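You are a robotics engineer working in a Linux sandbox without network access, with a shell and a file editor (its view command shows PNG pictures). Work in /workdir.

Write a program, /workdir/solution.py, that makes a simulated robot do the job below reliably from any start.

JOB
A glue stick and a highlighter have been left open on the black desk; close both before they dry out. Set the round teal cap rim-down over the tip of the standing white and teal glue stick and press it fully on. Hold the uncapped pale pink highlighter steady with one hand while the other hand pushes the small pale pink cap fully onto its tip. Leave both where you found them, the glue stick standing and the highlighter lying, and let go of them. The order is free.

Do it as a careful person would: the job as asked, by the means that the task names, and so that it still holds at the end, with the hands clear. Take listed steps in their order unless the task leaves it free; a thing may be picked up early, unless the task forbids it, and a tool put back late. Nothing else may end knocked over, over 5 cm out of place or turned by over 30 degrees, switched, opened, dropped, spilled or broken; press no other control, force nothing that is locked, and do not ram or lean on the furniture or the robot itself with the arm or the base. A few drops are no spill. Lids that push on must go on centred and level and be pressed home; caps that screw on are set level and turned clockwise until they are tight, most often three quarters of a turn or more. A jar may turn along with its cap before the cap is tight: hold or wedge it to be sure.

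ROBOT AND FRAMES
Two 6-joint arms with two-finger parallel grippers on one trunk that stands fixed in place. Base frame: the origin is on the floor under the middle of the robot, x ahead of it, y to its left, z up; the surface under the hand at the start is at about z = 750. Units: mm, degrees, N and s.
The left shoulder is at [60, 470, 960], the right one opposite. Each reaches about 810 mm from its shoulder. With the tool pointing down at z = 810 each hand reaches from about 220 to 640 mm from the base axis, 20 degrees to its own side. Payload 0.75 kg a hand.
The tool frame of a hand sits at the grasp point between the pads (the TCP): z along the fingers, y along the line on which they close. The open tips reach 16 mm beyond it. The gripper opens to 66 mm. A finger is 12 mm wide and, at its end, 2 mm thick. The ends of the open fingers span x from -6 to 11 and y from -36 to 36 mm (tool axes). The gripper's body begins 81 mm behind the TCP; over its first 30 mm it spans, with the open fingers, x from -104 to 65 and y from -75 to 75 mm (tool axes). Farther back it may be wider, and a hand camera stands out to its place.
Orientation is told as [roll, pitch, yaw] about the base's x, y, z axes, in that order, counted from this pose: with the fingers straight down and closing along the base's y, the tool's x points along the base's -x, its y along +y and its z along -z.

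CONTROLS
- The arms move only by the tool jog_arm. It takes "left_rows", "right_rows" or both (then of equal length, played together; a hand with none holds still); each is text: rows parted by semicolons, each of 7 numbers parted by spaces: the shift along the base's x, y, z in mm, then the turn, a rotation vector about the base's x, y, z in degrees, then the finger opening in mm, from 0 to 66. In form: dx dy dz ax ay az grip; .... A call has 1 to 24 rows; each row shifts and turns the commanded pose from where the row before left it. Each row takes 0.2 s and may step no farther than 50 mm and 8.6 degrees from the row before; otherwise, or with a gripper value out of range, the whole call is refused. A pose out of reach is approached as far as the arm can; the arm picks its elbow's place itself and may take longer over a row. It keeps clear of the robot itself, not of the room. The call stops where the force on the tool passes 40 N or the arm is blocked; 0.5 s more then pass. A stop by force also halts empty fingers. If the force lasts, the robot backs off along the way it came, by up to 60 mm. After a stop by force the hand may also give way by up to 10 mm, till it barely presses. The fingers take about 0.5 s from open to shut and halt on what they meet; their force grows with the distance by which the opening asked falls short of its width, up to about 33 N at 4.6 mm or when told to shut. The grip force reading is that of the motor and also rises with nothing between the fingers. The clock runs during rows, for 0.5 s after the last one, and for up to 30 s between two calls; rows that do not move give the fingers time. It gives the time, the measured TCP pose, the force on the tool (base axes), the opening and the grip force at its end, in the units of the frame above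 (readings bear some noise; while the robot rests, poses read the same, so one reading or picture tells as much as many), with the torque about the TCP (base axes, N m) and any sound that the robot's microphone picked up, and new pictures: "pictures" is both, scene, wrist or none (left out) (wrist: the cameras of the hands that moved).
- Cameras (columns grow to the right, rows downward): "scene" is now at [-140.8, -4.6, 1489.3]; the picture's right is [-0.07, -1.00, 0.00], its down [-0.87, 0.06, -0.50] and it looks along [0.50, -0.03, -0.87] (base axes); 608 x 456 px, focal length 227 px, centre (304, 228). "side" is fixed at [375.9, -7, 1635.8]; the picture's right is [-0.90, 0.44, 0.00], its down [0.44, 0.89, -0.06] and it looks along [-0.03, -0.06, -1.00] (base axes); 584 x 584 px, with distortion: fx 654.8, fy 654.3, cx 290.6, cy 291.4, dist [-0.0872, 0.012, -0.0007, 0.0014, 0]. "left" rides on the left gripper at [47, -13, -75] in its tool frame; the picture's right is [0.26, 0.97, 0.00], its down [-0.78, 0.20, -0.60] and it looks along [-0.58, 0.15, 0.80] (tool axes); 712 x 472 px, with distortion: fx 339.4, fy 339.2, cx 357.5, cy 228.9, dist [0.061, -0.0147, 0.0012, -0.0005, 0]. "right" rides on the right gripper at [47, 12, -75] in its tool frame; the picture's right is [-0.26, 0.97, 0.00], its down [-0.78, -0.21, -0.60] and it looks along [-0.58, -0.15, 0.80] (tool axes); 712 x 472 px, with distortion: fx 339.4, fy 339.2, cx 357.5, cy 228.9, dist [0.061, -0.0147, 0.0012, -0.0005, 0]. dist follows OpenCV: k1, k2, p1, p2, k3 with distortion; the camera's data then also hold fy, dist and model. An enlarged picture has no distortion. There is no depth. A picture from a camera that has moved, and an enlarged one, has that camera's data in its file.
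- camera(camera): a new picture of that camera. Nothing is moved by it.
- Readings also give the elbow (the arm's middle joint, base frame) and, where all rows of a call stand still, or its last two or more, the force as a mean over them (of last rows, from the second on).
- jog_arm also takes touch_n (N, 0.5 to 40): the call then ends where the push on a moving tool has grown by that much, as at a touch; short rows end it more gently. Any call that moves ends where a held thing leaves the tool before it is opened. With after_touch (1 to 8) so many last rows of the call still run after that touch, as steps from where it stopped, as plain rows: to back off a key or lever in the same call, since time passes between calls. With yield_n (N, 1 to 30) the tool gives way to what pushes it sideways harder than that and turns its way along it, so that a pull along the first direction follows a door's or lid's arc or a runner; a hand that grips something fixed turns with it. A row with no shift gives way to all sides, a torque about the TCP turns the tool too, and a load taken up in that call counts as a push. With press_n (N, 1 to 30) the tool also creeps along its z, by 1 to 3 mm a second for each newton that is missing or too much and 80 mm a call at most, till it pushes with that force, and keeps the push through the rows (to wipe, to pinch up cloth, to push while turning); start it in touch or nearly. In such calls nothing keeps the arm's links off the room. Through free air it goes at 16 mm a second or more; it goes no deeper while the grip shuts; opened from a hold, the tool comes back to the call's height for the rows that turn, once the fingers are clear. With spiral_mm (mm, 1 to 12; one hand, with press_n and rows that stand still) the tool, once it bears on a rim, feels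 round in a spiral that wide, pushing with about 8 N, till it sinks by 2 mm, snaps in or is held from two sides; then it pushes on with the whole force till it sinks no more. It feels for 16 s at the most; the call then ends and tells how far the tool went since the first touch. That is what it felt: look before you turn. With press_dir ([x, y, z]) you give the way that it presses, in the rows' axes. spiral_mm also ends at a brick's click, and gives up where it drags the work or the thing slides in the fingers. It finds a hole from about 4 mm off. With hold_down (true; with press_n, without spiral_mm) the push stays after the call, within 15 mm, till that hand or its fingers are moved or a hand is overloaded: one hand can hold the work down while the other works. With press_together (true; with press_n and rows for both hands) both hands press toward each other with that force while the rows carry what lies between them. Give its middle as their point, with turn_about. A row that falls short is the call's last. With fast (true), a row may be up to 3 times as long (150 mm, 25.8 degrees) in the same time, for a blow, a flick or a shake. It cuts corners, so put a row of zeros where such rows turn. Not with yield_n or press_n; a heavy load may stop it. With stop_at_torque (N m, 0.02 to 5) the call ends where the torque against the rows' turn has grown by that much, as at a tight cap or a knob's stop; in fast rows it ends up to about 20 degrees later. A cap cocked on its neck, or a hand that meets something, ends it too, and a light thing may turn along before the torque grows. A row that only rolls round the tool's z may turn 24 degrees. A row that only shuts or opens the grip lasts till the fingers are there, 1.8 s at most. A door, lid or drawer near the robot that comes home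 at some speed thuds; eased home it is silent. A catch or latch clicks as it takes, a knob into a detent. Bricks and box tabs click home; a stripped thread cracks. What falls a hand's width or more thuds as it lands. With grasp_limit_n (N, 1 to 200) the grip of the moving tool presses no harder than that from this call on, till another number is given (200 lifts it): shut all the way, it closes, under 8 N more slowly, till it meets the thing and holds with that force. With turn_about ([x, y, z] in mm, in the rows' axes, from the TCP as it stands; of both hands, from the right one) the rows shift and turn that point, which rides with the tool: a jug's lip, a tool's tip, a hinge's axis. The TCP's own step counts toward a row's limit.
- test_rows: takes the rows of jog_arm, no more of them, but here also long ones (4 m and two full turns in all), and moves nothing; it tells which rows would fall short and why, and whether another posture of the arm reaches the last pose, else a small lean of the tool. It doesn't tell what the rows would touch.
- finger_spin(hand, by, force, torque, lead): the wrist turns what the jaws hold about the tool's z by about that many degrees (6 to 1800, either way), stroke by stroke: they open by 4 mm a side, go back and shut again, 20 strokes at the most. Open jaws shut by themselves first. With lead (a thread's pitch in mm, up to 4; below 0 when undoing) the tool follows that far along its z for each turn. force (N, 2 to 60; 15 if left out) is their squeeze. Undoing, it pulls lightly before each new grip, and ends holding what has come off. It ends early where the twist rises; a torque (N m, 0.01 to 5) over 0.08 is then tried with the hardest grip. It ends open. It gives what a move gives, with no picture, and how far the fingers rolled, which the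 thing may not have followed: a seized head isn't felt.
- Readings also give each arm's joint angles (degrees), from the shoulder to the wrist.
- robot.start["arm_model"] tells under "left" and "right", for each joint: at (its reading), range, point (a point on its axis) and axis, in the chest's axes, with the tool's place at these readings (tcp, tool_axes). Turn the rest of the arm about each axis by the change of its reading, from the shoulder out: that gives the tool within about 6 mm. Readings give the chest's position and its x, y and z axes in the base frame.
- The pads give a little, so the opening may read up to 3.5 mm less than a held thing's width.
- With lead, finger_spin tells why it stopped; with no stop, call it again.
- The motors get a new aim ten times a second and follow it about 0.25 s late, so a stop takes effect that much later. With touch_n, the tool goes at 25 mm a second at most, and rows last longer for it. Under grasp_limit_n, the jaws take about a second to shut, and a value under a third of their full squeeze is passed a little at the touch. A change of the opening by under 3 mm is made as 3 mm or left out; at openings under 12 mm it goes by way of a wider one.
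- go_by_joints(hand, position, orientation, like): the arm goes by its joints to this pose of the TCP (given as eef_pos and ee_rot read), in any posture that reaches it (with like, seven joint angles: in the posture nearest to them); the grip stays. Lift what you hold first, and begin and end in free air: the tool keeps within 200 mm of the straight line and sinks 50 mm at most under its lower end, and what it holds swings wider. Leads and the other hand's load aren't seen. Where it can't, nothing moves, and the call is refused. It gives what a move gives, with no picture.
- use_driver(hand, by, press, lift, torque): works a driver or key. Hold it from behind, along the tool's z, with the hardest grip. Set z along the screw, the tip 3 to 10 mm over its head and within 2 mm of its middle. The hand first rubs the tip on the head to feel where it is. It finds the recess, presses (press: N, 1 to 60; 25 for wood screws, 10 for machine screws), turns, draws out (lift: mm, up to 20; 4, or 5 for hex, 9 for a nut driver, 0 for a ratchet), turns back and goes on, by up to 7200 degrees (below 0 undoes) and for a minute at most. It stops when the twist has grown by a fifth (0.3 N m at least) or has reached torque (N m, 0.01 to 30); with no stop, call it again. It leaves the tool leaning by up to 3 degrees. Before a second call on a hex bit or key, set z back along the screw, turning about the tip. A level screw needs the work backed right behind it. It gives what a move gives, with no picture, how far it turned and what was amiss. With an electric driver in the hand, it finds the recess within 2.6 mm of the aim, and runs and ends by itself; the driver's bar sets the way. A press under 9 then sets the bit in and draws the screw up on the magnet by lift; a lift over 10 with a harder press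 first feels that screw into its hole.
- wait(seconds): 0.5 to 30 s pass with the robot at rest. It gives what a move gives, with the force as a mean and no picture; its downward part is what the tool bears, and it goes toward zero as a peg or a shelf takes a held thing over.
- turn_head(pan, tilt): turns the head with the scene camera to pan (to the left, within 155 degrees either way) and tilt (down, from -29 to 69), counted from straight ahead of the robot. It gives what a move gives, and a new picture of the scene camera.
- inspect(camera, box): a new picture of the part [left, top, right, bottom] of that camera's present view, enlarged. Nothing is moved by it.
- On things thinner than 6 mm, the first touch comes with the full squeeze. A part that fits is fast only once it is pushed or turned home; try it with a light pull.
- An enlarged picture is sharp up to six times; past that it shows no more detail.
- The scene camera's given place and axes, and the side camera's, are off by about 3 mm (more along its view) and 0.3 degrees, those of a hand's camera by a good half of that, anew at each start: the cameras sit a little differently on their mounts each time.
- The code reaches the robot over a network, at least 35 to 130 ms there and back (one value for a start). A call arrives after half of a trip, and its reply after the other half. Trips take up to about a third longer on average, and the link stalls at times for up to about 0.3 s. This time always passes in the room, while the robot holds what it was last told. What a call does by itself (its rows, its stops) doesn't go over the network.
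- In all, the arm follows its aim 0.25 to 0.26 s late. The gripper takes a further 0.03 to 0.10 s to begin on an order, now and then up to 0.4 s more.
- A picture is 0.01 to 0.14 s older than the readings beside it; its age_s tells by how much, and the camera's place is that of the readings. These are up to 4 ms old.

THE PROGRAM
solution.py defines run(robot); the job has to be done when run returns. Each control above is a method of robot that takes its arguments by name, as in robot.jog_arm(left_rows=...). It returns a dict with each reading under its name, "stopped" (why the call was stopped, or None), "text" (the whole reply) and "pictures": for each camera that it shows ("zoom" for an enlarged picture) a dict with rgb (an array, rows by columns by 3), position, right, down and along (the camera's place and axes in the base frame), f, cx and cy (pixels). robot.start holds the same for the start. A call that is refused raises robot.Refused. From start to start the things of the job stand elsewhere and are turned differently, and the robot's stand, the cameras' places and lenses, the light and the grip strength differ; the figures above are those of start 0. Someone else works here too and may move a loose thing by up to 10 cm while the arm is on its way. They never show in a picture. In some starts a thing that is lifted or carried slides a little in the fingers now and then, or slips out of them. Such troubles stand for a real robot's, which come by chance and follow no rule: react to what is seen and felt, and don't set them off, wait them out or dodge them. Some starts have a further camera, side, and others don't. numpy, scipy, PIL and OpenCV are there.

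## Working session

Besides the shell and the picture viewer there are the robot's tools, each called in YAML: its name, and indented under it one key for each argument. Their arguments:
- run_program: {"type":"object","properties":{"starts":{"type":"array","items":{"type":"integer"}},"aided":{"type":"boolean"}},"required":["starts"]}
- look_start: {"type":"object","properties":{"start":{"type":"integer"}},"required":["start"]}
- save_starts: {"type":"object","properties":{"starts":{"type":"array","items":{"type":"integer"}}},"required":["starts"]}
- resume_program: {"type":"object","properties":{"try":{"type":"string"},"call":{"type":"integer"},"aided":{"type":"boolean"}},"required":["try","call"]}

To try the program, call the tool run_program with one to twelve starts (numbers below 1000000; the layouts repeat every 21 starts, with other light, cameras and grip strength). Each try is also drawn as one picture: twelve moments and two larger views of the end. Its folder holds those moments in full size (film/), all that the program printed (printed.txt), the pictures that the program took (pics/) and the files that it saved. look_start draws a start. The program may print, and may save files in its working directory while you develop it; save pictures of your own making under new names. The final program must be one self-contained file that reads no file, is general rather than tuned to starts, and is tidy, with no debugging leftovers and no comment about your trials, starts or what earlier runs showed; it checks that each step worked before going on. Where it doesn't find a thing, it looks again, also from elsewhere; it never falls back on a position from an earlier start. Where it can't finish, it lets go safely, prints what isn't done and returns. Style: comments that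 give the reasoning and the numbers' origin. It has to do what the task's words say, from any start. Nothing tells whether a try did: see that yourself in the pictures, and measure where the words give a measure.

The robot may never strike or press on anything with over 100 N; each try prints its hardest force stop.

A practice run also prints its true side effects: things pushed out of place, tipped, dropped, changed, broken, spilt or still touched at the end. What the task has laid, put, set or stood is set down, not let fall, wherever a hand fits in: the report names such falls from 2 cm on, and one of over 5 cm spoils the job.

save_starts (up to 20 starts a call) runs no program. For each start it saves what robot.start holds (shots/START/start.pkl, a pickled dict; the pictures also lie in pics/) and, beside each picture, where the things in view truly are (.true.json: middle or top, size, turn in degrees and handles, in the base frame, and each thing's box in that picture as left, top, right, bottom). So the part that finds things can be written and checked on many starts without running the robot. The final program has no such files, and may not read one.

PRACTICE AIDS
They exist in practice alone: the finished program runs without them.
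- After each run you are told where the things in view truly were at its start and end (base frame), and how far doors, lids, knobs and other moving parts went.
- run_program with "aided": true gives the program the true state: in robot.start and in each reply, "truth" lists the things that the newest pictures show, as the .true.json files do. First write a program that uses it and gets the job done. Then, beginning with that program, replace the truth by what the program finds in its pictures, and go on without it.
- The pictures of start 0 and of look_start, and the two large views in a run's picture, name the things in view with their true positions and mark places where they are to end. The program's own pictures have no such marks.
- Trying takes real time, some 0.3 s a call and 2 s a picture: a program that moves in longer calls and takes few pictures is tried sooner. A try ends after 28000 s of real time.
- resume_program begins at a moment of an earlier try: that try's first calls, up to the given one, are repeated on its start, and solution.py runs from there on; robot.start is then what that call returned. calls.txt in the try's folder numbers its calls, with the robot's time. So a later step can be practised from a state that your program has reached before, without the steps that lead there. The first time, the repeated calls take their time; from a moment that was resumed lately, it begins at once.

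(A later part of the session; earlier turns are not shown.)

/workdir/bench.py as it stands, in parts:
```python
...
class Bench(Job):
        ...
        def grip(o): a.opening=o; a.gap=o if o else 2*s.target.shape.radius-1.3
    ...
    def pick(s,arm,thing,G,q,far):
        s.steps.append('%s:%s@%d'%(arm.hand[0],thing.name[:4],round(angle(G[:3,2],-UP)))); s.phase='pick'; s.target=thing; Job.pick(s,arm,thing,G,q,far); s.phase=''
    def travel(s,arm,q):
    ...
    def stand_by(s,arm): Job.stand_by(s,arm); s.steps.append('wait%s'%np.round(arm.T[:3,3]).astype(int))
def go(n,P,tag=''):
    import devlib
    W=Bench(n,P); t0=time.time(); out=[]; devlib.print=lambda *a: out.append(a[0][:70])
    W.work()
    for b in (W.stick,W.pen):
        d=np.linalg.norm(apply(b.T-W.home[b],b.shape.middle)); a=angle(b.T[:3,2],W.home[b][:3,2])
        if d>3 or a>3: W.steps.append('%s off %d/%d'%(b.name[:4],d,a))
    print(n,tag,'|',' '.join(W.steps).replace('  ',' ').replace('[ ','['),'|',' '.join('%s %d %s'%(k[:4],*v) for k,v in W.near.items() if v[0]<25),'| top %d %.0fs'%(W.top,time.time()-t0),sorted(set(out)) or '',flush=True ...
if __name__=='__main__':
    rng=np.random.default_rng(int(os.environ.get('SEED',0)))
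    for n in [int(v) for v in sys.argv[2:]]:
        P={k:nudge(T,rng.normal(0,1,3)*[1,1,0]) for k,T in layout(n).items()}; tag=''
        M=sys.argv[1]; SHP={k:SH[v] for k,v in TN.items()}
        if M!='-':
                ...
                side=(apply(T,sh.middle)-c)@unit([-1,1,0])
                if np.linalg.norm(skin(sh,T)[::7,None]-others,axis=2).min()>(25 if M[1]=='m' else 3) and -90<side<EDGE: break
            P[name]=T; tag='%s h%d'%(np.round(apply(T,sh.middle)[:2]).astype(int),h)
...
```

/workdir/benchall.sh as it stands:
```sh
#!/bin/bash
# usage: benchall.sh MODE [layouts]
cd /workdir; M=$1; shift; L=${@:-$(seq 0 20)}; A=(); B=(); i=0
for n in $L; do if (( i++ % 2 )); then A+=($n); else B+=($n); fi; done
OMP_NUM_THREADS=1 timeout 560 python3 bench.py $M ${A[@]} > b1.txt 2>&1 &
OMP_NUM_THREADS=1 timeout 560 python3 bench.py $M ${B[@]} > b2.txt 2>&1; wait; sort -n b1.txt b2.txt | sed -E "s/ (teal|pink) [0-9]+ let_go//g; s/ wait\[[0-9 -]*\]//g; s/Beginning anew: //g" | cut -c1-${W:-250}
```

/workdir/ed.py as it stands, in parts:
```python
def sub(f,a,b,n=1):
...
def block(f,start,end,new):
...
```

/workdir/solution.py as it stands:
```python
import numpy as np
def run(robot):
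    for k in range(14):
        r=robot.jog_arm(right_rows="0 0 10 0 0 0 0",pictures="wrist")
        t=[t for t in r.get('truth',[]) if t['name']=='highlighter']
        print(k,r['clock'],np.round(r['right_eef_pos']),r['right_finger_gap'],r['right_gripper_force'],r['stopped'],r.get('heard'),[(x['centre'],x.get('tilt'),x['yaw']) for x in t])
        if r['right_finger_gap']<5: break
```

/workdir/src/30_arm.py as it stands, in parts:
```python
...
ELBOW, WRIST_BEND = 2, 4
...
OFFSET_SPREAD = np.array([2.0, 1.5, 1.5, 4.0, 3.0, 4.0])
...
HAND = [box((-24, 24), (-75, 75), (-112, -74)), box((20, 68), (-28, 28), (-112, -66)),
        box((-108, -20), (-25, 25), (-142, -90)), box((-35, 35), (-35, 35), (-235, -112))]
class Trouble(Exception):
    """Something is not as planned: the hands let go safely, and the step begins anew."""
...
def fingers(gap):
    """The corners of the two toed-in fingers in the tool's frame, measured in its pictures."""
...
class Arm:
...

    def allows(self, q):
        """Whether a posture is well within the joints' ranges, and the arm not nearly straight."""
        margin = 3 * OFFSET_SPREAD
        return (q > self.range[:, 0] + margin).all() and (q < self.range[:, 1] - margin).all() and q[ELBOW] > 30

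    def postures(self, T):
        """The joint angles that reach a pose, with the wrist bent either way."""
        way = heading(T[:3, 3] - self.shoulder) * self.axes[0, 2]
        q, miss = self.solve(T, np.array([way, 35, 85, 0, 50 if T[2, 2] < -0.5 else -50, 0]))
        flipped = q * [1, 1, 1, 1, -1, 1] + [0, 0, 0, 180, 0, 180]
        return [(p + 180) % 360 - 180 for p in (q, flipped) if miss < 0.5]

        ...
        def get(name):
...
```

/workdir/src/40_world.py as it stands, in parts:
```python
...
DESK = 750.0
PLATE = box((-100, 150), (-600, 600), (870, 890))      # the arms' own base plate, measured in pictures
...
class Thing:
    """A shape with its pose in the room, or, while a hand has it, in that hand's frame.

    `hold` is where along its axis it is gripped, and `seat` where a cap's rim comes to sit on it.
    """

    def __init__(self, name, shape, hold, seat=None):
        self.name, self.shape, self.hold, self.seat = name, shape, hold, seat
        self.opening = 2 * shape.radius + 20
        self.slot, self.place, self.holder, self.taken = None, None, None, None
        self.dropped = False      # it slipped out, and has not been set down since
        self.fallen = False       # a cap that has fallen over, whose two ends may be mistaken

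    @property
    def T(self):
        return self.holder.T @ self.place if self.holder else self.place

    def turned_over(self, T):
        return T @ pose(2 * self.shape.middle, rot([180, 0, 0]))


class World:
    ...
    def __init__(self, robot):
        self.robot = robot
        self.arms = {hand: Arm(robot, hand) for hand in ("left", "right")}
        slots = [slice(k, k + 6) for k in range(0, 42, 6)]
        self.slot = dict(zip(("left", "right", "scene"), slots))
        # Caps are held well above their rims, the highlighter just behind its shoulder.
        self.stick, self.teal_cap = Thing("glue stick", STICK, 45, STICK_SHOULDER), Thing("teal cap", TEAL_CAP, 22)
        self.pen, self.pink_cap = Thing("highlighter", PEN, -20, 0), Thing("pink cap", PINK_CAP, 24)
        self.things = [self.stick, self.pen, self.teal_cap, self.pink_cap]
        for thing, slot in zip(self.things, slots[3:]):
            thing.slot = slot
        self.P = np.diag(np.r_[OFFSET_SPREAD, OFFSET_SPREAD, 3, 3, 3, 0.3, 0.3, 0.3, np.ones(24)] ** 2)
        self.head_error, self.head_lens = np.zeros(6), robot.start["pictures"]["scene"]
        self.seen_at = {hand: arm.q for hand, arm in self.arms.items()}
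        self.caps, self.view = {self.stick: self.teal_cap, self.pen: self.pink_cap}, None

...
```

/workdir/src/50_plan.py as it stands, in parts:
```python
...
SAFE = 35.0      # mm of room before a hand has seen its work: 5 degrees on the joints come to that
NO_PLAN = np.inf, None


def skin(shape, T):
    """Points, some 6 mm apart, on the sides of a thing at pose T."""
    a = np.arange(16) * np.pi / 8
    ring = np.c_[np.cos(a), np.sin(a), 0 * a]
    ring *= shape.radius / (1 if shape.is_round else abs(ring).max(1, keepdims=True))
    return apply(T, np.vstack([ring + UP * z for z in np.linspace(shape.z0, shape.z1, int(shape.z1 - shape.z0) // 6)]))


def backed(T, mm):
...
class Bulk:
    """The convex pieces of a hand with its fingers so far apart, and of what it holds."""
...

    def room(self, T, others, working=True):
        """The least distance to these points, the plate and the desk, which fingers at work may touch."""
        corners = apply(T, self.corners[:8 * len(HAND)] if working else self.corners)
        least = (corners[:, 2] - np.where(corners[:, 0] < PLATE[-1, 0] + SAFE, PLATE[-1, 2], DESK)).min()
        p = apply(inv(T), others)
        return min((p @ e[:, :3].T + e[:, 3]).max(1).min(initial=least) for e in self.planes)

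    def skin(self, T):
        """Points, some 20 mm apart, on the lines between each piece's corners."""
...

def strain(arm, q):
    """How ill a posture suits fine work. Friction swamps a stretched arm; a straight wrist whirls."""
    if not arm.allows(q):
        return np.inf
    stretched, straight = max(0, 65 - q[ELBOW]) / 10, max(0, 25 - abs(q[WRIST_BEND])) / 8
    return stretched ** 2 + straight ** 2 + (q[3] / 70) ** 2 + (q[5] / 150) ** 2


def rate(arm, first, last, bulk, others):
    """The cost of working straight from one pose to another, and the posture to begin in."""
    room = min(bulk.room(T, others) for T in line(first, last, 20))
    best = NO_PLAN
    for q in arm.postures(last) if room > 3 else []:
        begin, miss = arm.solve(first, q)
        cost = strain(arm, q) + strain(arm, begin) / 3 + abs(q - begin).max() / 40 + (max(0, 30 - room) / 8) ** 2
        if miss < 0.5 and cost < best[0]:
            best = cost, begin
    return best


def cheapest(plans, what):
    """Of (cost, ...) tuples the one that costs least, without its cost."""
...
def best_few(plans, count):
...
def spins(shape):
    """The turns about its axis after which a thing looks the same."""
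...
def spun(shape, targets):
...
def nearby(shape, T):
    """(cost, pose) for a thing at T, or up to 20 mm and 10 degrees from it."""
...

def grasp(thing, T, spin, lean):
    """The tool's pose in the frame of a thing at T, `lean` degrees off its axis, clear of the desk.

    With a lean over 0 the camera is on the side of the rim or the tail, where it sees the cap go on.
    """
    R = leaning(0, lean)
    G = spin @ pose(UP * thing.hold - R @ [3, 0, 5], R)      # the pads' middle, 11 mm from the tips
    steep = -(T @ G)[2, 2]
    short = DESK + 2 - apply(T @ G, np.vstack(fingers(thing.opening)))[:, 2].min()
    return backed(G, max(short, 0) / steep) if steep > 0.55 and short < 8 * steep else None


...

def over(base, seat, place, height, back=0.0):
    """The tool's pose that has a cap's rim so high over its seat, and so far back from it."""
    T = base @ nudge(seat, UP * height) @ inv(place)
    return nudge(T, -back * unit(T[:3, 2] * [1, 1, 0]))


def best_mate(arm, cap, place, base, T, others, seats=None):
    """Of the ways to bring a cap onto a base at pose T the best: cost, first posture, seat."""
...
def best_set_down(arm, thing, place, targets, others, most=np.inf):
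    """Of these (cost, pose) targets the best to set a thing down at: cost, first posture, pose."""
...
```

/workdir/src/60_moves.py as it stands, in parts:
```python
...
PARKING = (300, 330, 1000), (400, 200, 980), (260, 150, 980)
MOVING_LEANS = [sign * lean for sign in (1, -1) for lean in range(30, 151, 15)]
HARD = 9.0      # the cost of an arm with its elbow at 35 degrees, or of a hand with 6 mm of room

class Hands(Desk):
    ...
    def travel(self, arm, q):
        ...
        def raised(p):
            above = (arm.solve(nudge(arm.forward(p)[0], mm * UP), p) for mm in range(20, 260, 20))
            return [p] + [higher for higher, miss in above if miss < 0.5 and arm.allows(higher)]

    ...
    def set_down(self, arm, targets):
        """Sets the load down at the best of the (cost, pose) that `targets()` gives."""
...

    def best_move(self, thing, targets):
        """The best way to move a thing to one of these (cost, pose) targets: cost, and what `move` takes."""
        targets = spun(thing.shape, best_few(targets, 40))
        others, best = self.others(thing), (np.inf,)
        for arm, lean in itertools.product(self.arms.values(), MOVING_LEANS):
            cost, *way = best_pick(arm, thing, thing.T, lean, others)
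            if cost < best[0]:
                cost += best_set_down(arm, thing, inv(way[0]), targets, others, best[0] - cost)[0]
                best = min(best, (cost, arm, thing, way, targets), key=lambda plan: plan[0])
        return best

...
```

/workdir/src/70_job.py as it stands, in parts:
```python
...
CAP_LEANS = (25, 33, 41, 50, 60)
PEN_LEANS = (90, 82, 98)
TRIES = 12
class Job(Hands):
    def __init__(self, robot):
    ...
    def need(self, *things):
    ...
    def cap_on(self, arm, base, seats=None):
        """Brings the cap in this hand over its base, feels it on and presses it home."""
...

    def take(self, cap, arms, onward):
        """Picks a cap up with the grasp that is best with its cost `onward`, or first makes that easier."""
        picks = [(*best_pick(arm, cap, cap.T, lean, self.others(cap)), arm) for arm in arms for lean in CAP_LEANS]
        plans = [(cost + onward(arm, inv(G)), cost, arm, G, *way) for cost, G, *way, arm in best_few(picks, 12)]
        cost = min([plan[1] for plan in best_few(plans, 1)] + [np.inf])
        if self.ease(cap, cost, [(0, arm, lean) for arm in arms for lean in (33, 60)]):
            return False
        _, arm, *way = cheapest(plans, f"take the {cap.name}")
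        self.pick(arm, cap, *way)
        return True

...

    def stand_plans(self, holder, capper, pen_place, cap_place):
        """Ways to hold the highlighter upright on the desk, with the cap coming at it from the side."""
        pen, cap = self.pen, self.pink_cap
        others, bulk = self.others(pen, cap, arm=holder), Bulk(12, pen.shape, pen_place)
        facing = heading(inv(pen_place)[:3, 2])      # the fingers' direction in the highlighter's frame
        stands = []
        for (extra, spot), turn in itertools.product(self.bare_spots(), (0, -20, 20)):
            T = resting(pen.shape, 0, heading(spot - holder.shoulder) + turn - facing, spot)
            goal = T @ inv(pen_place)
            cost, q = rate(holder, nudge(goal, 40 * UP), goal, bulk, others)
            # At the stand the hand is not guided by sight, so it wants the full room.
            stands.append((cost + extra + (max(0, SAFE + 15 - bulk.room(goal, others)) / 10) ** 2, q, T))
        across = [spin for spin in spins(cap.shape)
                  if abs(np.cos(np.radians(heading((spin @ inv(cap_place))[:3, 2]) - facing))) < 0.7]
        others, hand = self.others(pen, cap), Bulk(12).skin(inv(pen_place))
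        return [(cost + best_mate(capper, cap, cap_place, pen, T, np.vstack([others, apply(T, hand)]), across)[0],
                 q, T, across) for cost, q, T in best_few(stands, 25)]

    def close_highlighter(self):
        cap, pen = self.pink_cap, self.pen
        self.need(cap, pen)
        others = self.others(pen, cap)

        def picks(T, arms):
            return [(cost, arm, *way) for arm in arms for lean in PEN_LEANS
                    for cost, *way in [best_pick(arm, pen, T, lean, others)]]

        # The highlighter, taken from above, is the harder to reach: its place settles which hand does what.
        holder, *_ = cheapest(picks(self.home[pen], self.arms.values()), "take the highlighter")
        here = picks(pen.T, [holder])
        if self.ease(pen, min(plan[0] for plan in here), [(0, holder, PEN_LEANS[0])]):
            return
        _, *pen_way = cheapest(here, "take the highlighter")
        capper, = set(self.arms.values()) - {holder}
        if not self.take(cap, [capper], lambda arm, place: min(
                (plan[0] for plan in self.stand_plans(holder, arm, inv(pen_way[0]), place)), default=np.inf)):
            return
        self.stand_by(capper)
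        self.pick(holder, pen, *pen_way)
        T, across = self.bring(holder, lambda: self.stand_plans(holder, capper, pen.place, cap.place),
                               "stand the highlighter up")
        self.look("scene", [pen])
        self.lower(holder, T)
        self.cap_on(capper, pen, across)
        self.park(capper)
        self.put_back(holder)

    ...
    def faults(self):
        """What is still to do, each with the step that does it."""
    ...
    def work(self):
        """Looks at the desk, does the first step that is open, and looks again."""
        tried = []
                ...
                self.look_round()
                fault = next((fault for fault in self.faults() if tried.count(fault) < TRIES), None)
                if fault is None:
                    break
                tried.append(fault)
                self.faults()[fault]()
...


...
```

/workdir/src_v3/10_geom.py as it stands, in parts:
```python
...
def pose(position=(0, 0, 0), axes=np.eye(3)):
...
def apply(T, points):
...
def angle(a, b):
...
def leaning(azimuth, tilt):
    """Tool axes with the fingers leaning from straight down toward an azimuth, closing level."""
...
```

```bash
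cd /workdir && python3 - <<'E'
from ed import *
f='src/50_plan.py'
block(f,'    def room(','    def skin','''    def room(self, T, others, working=True):
        """The least distance to these points, the plate and the desk, which fingers at work may touch."""
        x, _, z = apply(T, self.corners[:8 * len(HAND)] if working else self.corners).T
        least = np.minimum(z - DESK, np.maximum(x - PLATE[-1, 0], z - PLATE[-1, 2])).min()
        p = apply(inv(T), np.vstack([others, PLATE_EDGE]))
        return min((p @ e[:, :3].T + e[:, 3]).max(1).min(initial=least) for e in self.planes)

''')
sub(f,'''NO_PLAN = np.inf, None
''','''PLATE_EDGE = box([PLATE[-1, 0] + 10], range(-400, 401, 25), [PLATE[-1, 2]])
NO_PLAN = np.inf, None
''')
block(f,'def strain','def rate','''def strain(arm, q):
    """How ill a posture suits fine work. Friction swamps a stretched arm; a straight wrist whirls."""
    if arm.leeway(q) < 0:
        return np.inf
    stretched, straight = max(0, 65 - q[ELBOW]) / 10, max(0, 25 - abs(q[WRIST_BEND])) / 8
    cramped = max(0, 5 - arm.leeway(q)) / 2
    return stretched ** 2 + straight ** 2 + cramped ** 2 + (q[3] / 70) ** 2 + (q[5] / 150) ** 2


''')
block(f,'def grasp(','def over(','''def grasp(hold, lean):
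    """The tool's pose in a thing's frame, gripping it at z = `hold` and `lean` degrees off its axis.

    With a lean over 0 the camera is on the side of the rim or the tail, where it sees the cap go on.
    """
    R = leaning(0, lean)
    return pose(UP * hold - R @ [3, 0, 5], R)      # the pads' middle, 11 mm from the tips


def best_pick(arm, thing, T, grasp, others):
    """The best turn of a grasp about a thing at T: cost, grasp, first posture, how far back that is."""
    bulk, best = Bulk(thing.opening), (np.inf, None, None, None)
    for G in (spin @ grasp for spin in spins(thing.shape)):
        steep = -(T @ G)[2, 2]
        short = DESK + 2 - apply(T @ G, np.vstack(fingers(thing.opening)))[:, 2].min()
        if steep > 0.55 and short < 8 * steep:      # the fingers may stay a little short, to clear the desk
            G = backed(G, max(short, 0) / steep)
            far = next((mm for mm in (100, 130, 160) if bulk.room(backed(T @ G, mm), others) > SAFE), 190)
            cost, q = rate(arm, backed(T @ G, far), T @ G, bulk, others)
            if cost < best[0]:
                best = cost, G, q, far
    return best


''')
f='src/30_arm.py'
block(f,'    def allows','    def postures','''    def leeway(self, q):
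        """By how many degrees a posture is surely within the joints' ranges, and its elbow bent past 30."""
        return min((np.minimum(q - self.range[:, 0], self.range[:, 1] - q) - 3 * OFFSET_SPREAD).min(), q[ELBOW] - 30)

''')
f='src/40_world.py'
sub(f,'''    `hold` is where along its axis it is gripped, and `seat` where a cap's rim comes to sit on it.
''','''    `holds` are where along its axis it may be gripped, and `seat` where a cap's rim comes to sit on it.
''')
sub(f,'''    def __init__(self, name, shape, hold, seat=None):
        self.name, self.shape, self.hold, self.seat = name, shape, hold, seat
''','''    def __init__(self, name, shape, holds, seat=None):
        self.name, self.shape, self.holds, self.seat = name, shape, holds, seat
''')
block(f,'        # Caps are held well','        self.things =','''        # Caps are held well above their rims; the highlighter, for its cap, just behind its shoulder.
        self.stick, self.pen = Thing("glue stick", STICK, [45], STICK_SHOULDER), Thing("highlighter", PEN, [-20, -60, -100], 0)
        self.teal_cap, self.pink_cap = Thing("teal cap", TEAL_CAP, [22]), Thing("pink cap", PINK_CAP, [24])
''')
f='src/60_moves.py'
sub(f,'miss < 0.5 and arm.allows(higher)','miss < 0.5 and arm.leeway(higher) > 0')
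block(f,'    def best_move',None,'''    def grips(self, thing):
        """Every (arm, grasp) by which a thing may be moved."""
        return [(arm, grasp(hold, sign * lean)) for arm in self.arms.values() for hold in thing.holds
                for sign in (1, -1) for lean in range(30, 151, 15)]

    def best_move(self, thing, targets):
        """The best way to move a thing to one of these (cost, pose) targets: cost, and what `move` takes."""
        targets, others = spun(thing.shape, best_few(targets, 100)), self.others(thing)
        best = (np.inf,)
        for cost, *way, arm in best_few([(*best_pick(arm, thing, thing.T, G, others), arm)
                                         for arm, G in self.grips(thing)], 30):
            cost += best_set_down(arm, thing, inv(way[0]), targets, others, best[0] - cost)[0]
            best = min(best, (cost, arm, thing, way, targets), key=lambda plan: plan[0])
        return best

    def move(self, arm, thing, way, targets):
        self.pick(arm, thing, *way)
        self.set_down(arm, lambda: targets)

    def ease(self, thing, cost, grips):
        """Moves a thing whose next step costs much to where one of these (cost, arm, grasp) takes it well."""
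        if cost < HARD:
            return False
        if thing in self.caps.values() and thing.T[2, 2] < -0.5:
            targets = self.places(thing, [120])      # no wrist turns a cap over: lay it past its tipping point
        else:
            others, places = self.others(thing), self.places(thing, [90])
            if thing is not self.pen:      # the others are handier standing
                places = self.places(thing, [0]) + [(extra + 3, T) for extra, T in places]
            targets = [(extra + min(more + best_pick(arm, thing, T, G, others)[0] for more, arm, G in grips), T)
                       for extra, T in best_few(places, 360)]
        better, *move = self.best_move(thing, targets)
        if better + 2 < cost:
            self.move(*move)
        return better + 2 < cost

    def bring_home(self, thing):
        """Moves a thing back to where it was found, in two goes if no one grasp serves both places."""
        home, others = self.home[thing], self.others(thing)
        plan = self.best_move(thing, nearby(thing.shape, home))
        grips = best_few([(best_pick(arm, thing, home, G, others)[0], arm, G) for arm, G in self.grips(thing)], 4)
        if not (grips and self.ease(thing, plan[0], grips)):
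            self.move(*cheapest([plan], f"bring the {thing.name} back"))
''')
sub(f,'''MOVING_LEANS = [sign * lean for sign in (1, -1) for lean in range(30, 151, 15)]
''','')
f='src/70_job.py'
block(f,'    def take(','    def stand_plans','''    def take(self, thing, grips):
        """Plans the best of these (onward cost, arm, grasp), or returns None, having first made that easier."""
        least, others = cheapest([(grip[0], grip[0]) for grip in grips], f"use the {thing.name}")[0], self.others(thing)
        grips = [(more - least, arm, G) for more, arm, G in best_few(grips, 6)]
        plans = [(more + cost, arm, thing, *way) for more, arm, G in grips
                 for cost, *way in [best_pick(arm, thing, thing.T, G, others)]]
        if not self.ease(thing, min(plan[0] for plan in plans), grips):
            return cheapest(plans, f"take the {thing.name}")

    def close_glue(self):
        cap, stick = self.teal_cap, self.stick
        self.need(cap, stick)
        if stick.T[2, 2] < 0.9:
            raise Trouble("the glue stick has to stand first")
        grasps, others = [grasp(cap.holds[0], lean) for lean in CAP_LEANS], self.others(cap, stick)
        pick = self.take(cap, [(best_mate(arm, cap, inv(G), stick, stick.T, others)[0], arm, G)
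                               for arm in self.arms.values() for G in grasps])
        if pick:
            self.pick(*pick)
            self.cap_on(cap.holder, stick)

''')
block(f,'        others = self.others(pen, cap)\n\n        def picks','        T, across =','''        # The highlighter, taken from above, is the harder to reach: its place settles which hand does what.
        grasps, others = [grasp(pen.holds[0], lean) for lean in PEN_LEANS], self.others(pen, cap)
        holder, = cheapest([(best_pick(arm, pen, self.home[pen], G, others)[0], arm)
                            for arm in self.arms.values() for G in grasps], "take the highlighter")
        capper, = set(self.arms.values()) - {holder}
        picks = [best_pick(holder, pen, pen.T, G, others) for G in grasps]
        if self.ease(pen, min(pick[0] for pick in picks), [(0, holder, grasps[0])]):
            return
        way = cheapest(picks, "take the highlighter")
        grasps = [grasp(cap.holds[0], lean) for lean in CAP_LEANS]
        pick = self.take(cap, [(plan[0], capper, G) for G in grasps
                               for plan in best_few(self.stand_plans(holder, capper, inv(way[0]), inv(G)), 1)])
        if not pick:
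            return
        self.pick(*pick)
        self.stand_by(capper)
        self.pick(holder, pen, *way)
''')
block(f,'                fault = next(','                tried.append','''                # A step that keeps failing gives way to the next, which may clear its path.
                fault = min(self.faults(), key=lambda fault: tried.count(fault) // 4, default=None)
                if fault is None or tried.count(fault) >= TRIES:
                    break
''')
sub(f,'''        least, others = cheapest([(grip[0], grip[0]) for grip in grips], f"use the {thing.name}")[0], self.others(thing)
        grips = [(more - least, arm, G) for more, arm, G in best_few(grips, 6)]
''','''        grips, others = best_few(grips, 8), self.others(thing)
        grips = [(more - grips[0][0], arm, G) for more, arm, G in grips]
''')
sub(f,'''        if not self.ease(thing, min(plan[0] for plan in plans), grips):
            return cheapest''','''        if not (plans and self.ease(thing, min(plan[0] for plan in plans), grips)):
            return cheapest''')
f='bench.py'
sub(f,"                if np.linalg.norm(skin(sh,T)[::7,None]-others,axis=2).min()>(25 if M[1]=='m' else 3)","                if (M[0]!='h' or np.linalg.norm(skin(sh,T)-P['pink cap'][:3,3],axis=1).min()>28) and np.linalg.norm(skin(sh,T)[::7,None]-others,axis=2).min()>(25 if M[1]=='m' else 3)")
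sub(f,"'%s:%s@%d'%(arm.hand[0],thing.name[:4],round(angle(G[:3,2],-UP)))","'%s:%s@%d%s'%(arm.hand[0],thing.name[:4],round(angle(G[:3,2],-UP)),'/%d'%G[2,3] if G[2,3]<-40 else '')")
sub(f,"rng=np.random.default_rng(int(os.environ.get('SEED',0)))\n    for n in [int(v) for v in sys.argv[2:]]:\n","for n in [int(v) for v in sys.argv[2:]]:\n        rng=np.random.default_rng([int(os.environ.get('SEED',0)),n])\n")
sub(f,"out.append(a[0][:70])","out.append(a[0].replace('there is no safe way to','no way').replace('highlighter','pen')[:70])")
E
./benchall.sh - | cut -c1-150
```

```text
0  | l:teal@41 on[494 -74] e66 l:pink@41 r:high@98 on[435 -50] e79 | high 16 pick | top 195 10s 
1  | l:teal@25 on[454 -29] e64 l:pink@33 r:high@98 on[400 -50] e73 | glue 22 pick high 18 pick | top 195 11s 
2  | r:teal@41 on[569 -66] e81 l:pink@41 r:high@98 on[470 -50] e73 | high 16 pick | top 195 11s 
3  | r:teal@25 on[465 -105] e94 l:pink@41 r:high@98 on[400 -85] e74 | glue 19 pick high 17 pick | top 195 10s 
4  | l:teal@33 on[418 15] e94 r:pink@30 l:pink@33 r:high@98 on[470 -15] e71 | high 15 pick | top 199 38s 
5  | l:teal@25 on[469  8] e72 l:pink@25 r:high@98 on[400 -15] e71 | high 19 travel | top 195 11s 
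6  | l:teal@25 on[324 -20] e91 r:pink@30 l:pink@25 r:high@98 on[470 55] e71 | glue 19 pick high 13 pick | top 259 36s 
7  | l:teal@25 on[395 -2] e84 l:pink@25 r:high@98 on[330 -15] e71 | glue 21 pick high 20 travel | top 235 10s 
8  | l:teal@33 on[436 -18] e83 r:pink@30 l:pink@33 r:high@98 on[400 -50] e73 | glue 19 lower high 14 pick | top 195 36s 
9  | l:teal@41 on[530 -21] e72 l:pink@25 r:high@98 on[470 20] e67 | high 19 travel | top 235 10s 
10  | l:teal@25 on[392 38] e94 l:pink@33 r:high@98 on[470 20] e79 | glue 22 pick high 18 pick | top 215 10s 
11  | l:teal@33 on[462 -42] e71 l:pink@25 r:high@98 on[400 -15] e71 | high 17 travel | top 195 10s 
12  | l:teal@25 on[391 69] e101 l:pink@25 r:high@98 on[400 -15] e71 | high 18 travel | top 215 10s 
13  | l:teal@41 on[543 -8] e72 l:pink@41 r:high@98 on[470 -50] e73 | high 15 pick | top 215 11s 
14  | l:teal@33 on[388 -27] e89 r:pink@45 l:pink@41 r:high@98 on[400 -85] e75 | glue 20 lower high 15 pick | top 195 36s 
15  | r:teal@50 on[447 106] e75 l:pink@25 r:high@98 on[435 55] e83 | high 20 pick glue 7 pick | top 195 73s 
16  | l:teal@25 on[380 45] e97 l:pink@25 r:high@98 on[435 20] e74 | glue 11 pick high 16 travel | top 215 12s 
17  | l:teal@25 on[355 13] e94 r:pink@30 l:pink@41 r:high@98 on[365 -50] e87 | glue 18 pick high 16 pick | top 216 37s 
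18  | l:teal@25 on[375 19] e92 l:pink@33 r:high@98 on[435 -15] e77 | glue 17 pick high 19 pick | top 195 11s 
19  | l:teal@50 on[445 60] e68 l:pink@41 r:high@98 on[435 -15] e88 | glue 16 pick high 16 pick | top 216 11s 
20  | r:teal@41 on[439 67] e78 l:pink@41 r:high@98 on[470 20] e90 | glue 13 pick high 18 pick | top 235 11s 
```

```bash
cd /workdir && ls && wc -l src/*.py && cat build.sh benchall.sh
```

```text
__pycache__
b1.txt
b2.txt
bench.py
benchall.sh
build.sh
calib0.py
dbg.py
dev_base.py
dev_log.py
dev_run.py
devlib.py
ed.py
exp.py
exp_pick.py
ls_truth.py
mont.py
my
pics
runs
shots
show.sh
showfits.py
showlog.py
solution.py
src
src_v1
src_v2
src_v3
start0
t1.py
t10.py
t11.py
t12.py
t13.py
t14.py
t15.py
t16.py
t17.py
t18.py
t19.py
t2.py
t20.py
t21.py
t22.py
t23.py
t24.py
t25.py
t26.py
t27.py
t28.py
t29.py
t3.py
t30.py
t31.py
t32.py
t33.py
t34.py
t35.py
t4.py
t5.py
t6.py
t7.py
t8.py
t9.py
verdict.py
vis_dev.py
   71 src/10_geom.py
  317 src/20_vision.py
  186 src/30_arm.py
  211 src/40_world.py
  146 src/50_plan.py
  114 src/55_desk.py
  196 src/60_moves.py
  234 src/70_job.py
 1475 total
#!/bin/bash
# usage: build.sh [extra files]  -> solution.py
cd /workdir; cat src/*.py "$@" > solution.py; python3 -m py_compile solution.py && wc -l solution.py
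#!/bin/bash
# usage: benchall.sh MODE [layouts]
cd /workdir; M=$1; shift; L=${@:-$(seq 0 20)}; A=(); B=(); i=0
for n in $L; do if (( i++ % 2 )); then A+=($n); else B+=($n); fi; done
OMP_NUM_THREADS=1 timeout 560 python3 bench.py $M ${A[@]} > b1.txt 2>&1 &
OMP_NUM_THREADS=1 timeout 560 python3 bench.py $M ${B[@]} > b2.txt 2>&1; wait; sort -n b1.txt b2.txt | sed -E "s/ (teal|pink) [0-9]+ let_go//g; s/ wait\[[0-9 -]*\]//g; s/Beginning anew: //g" | cut -c1-${W:-250}
```

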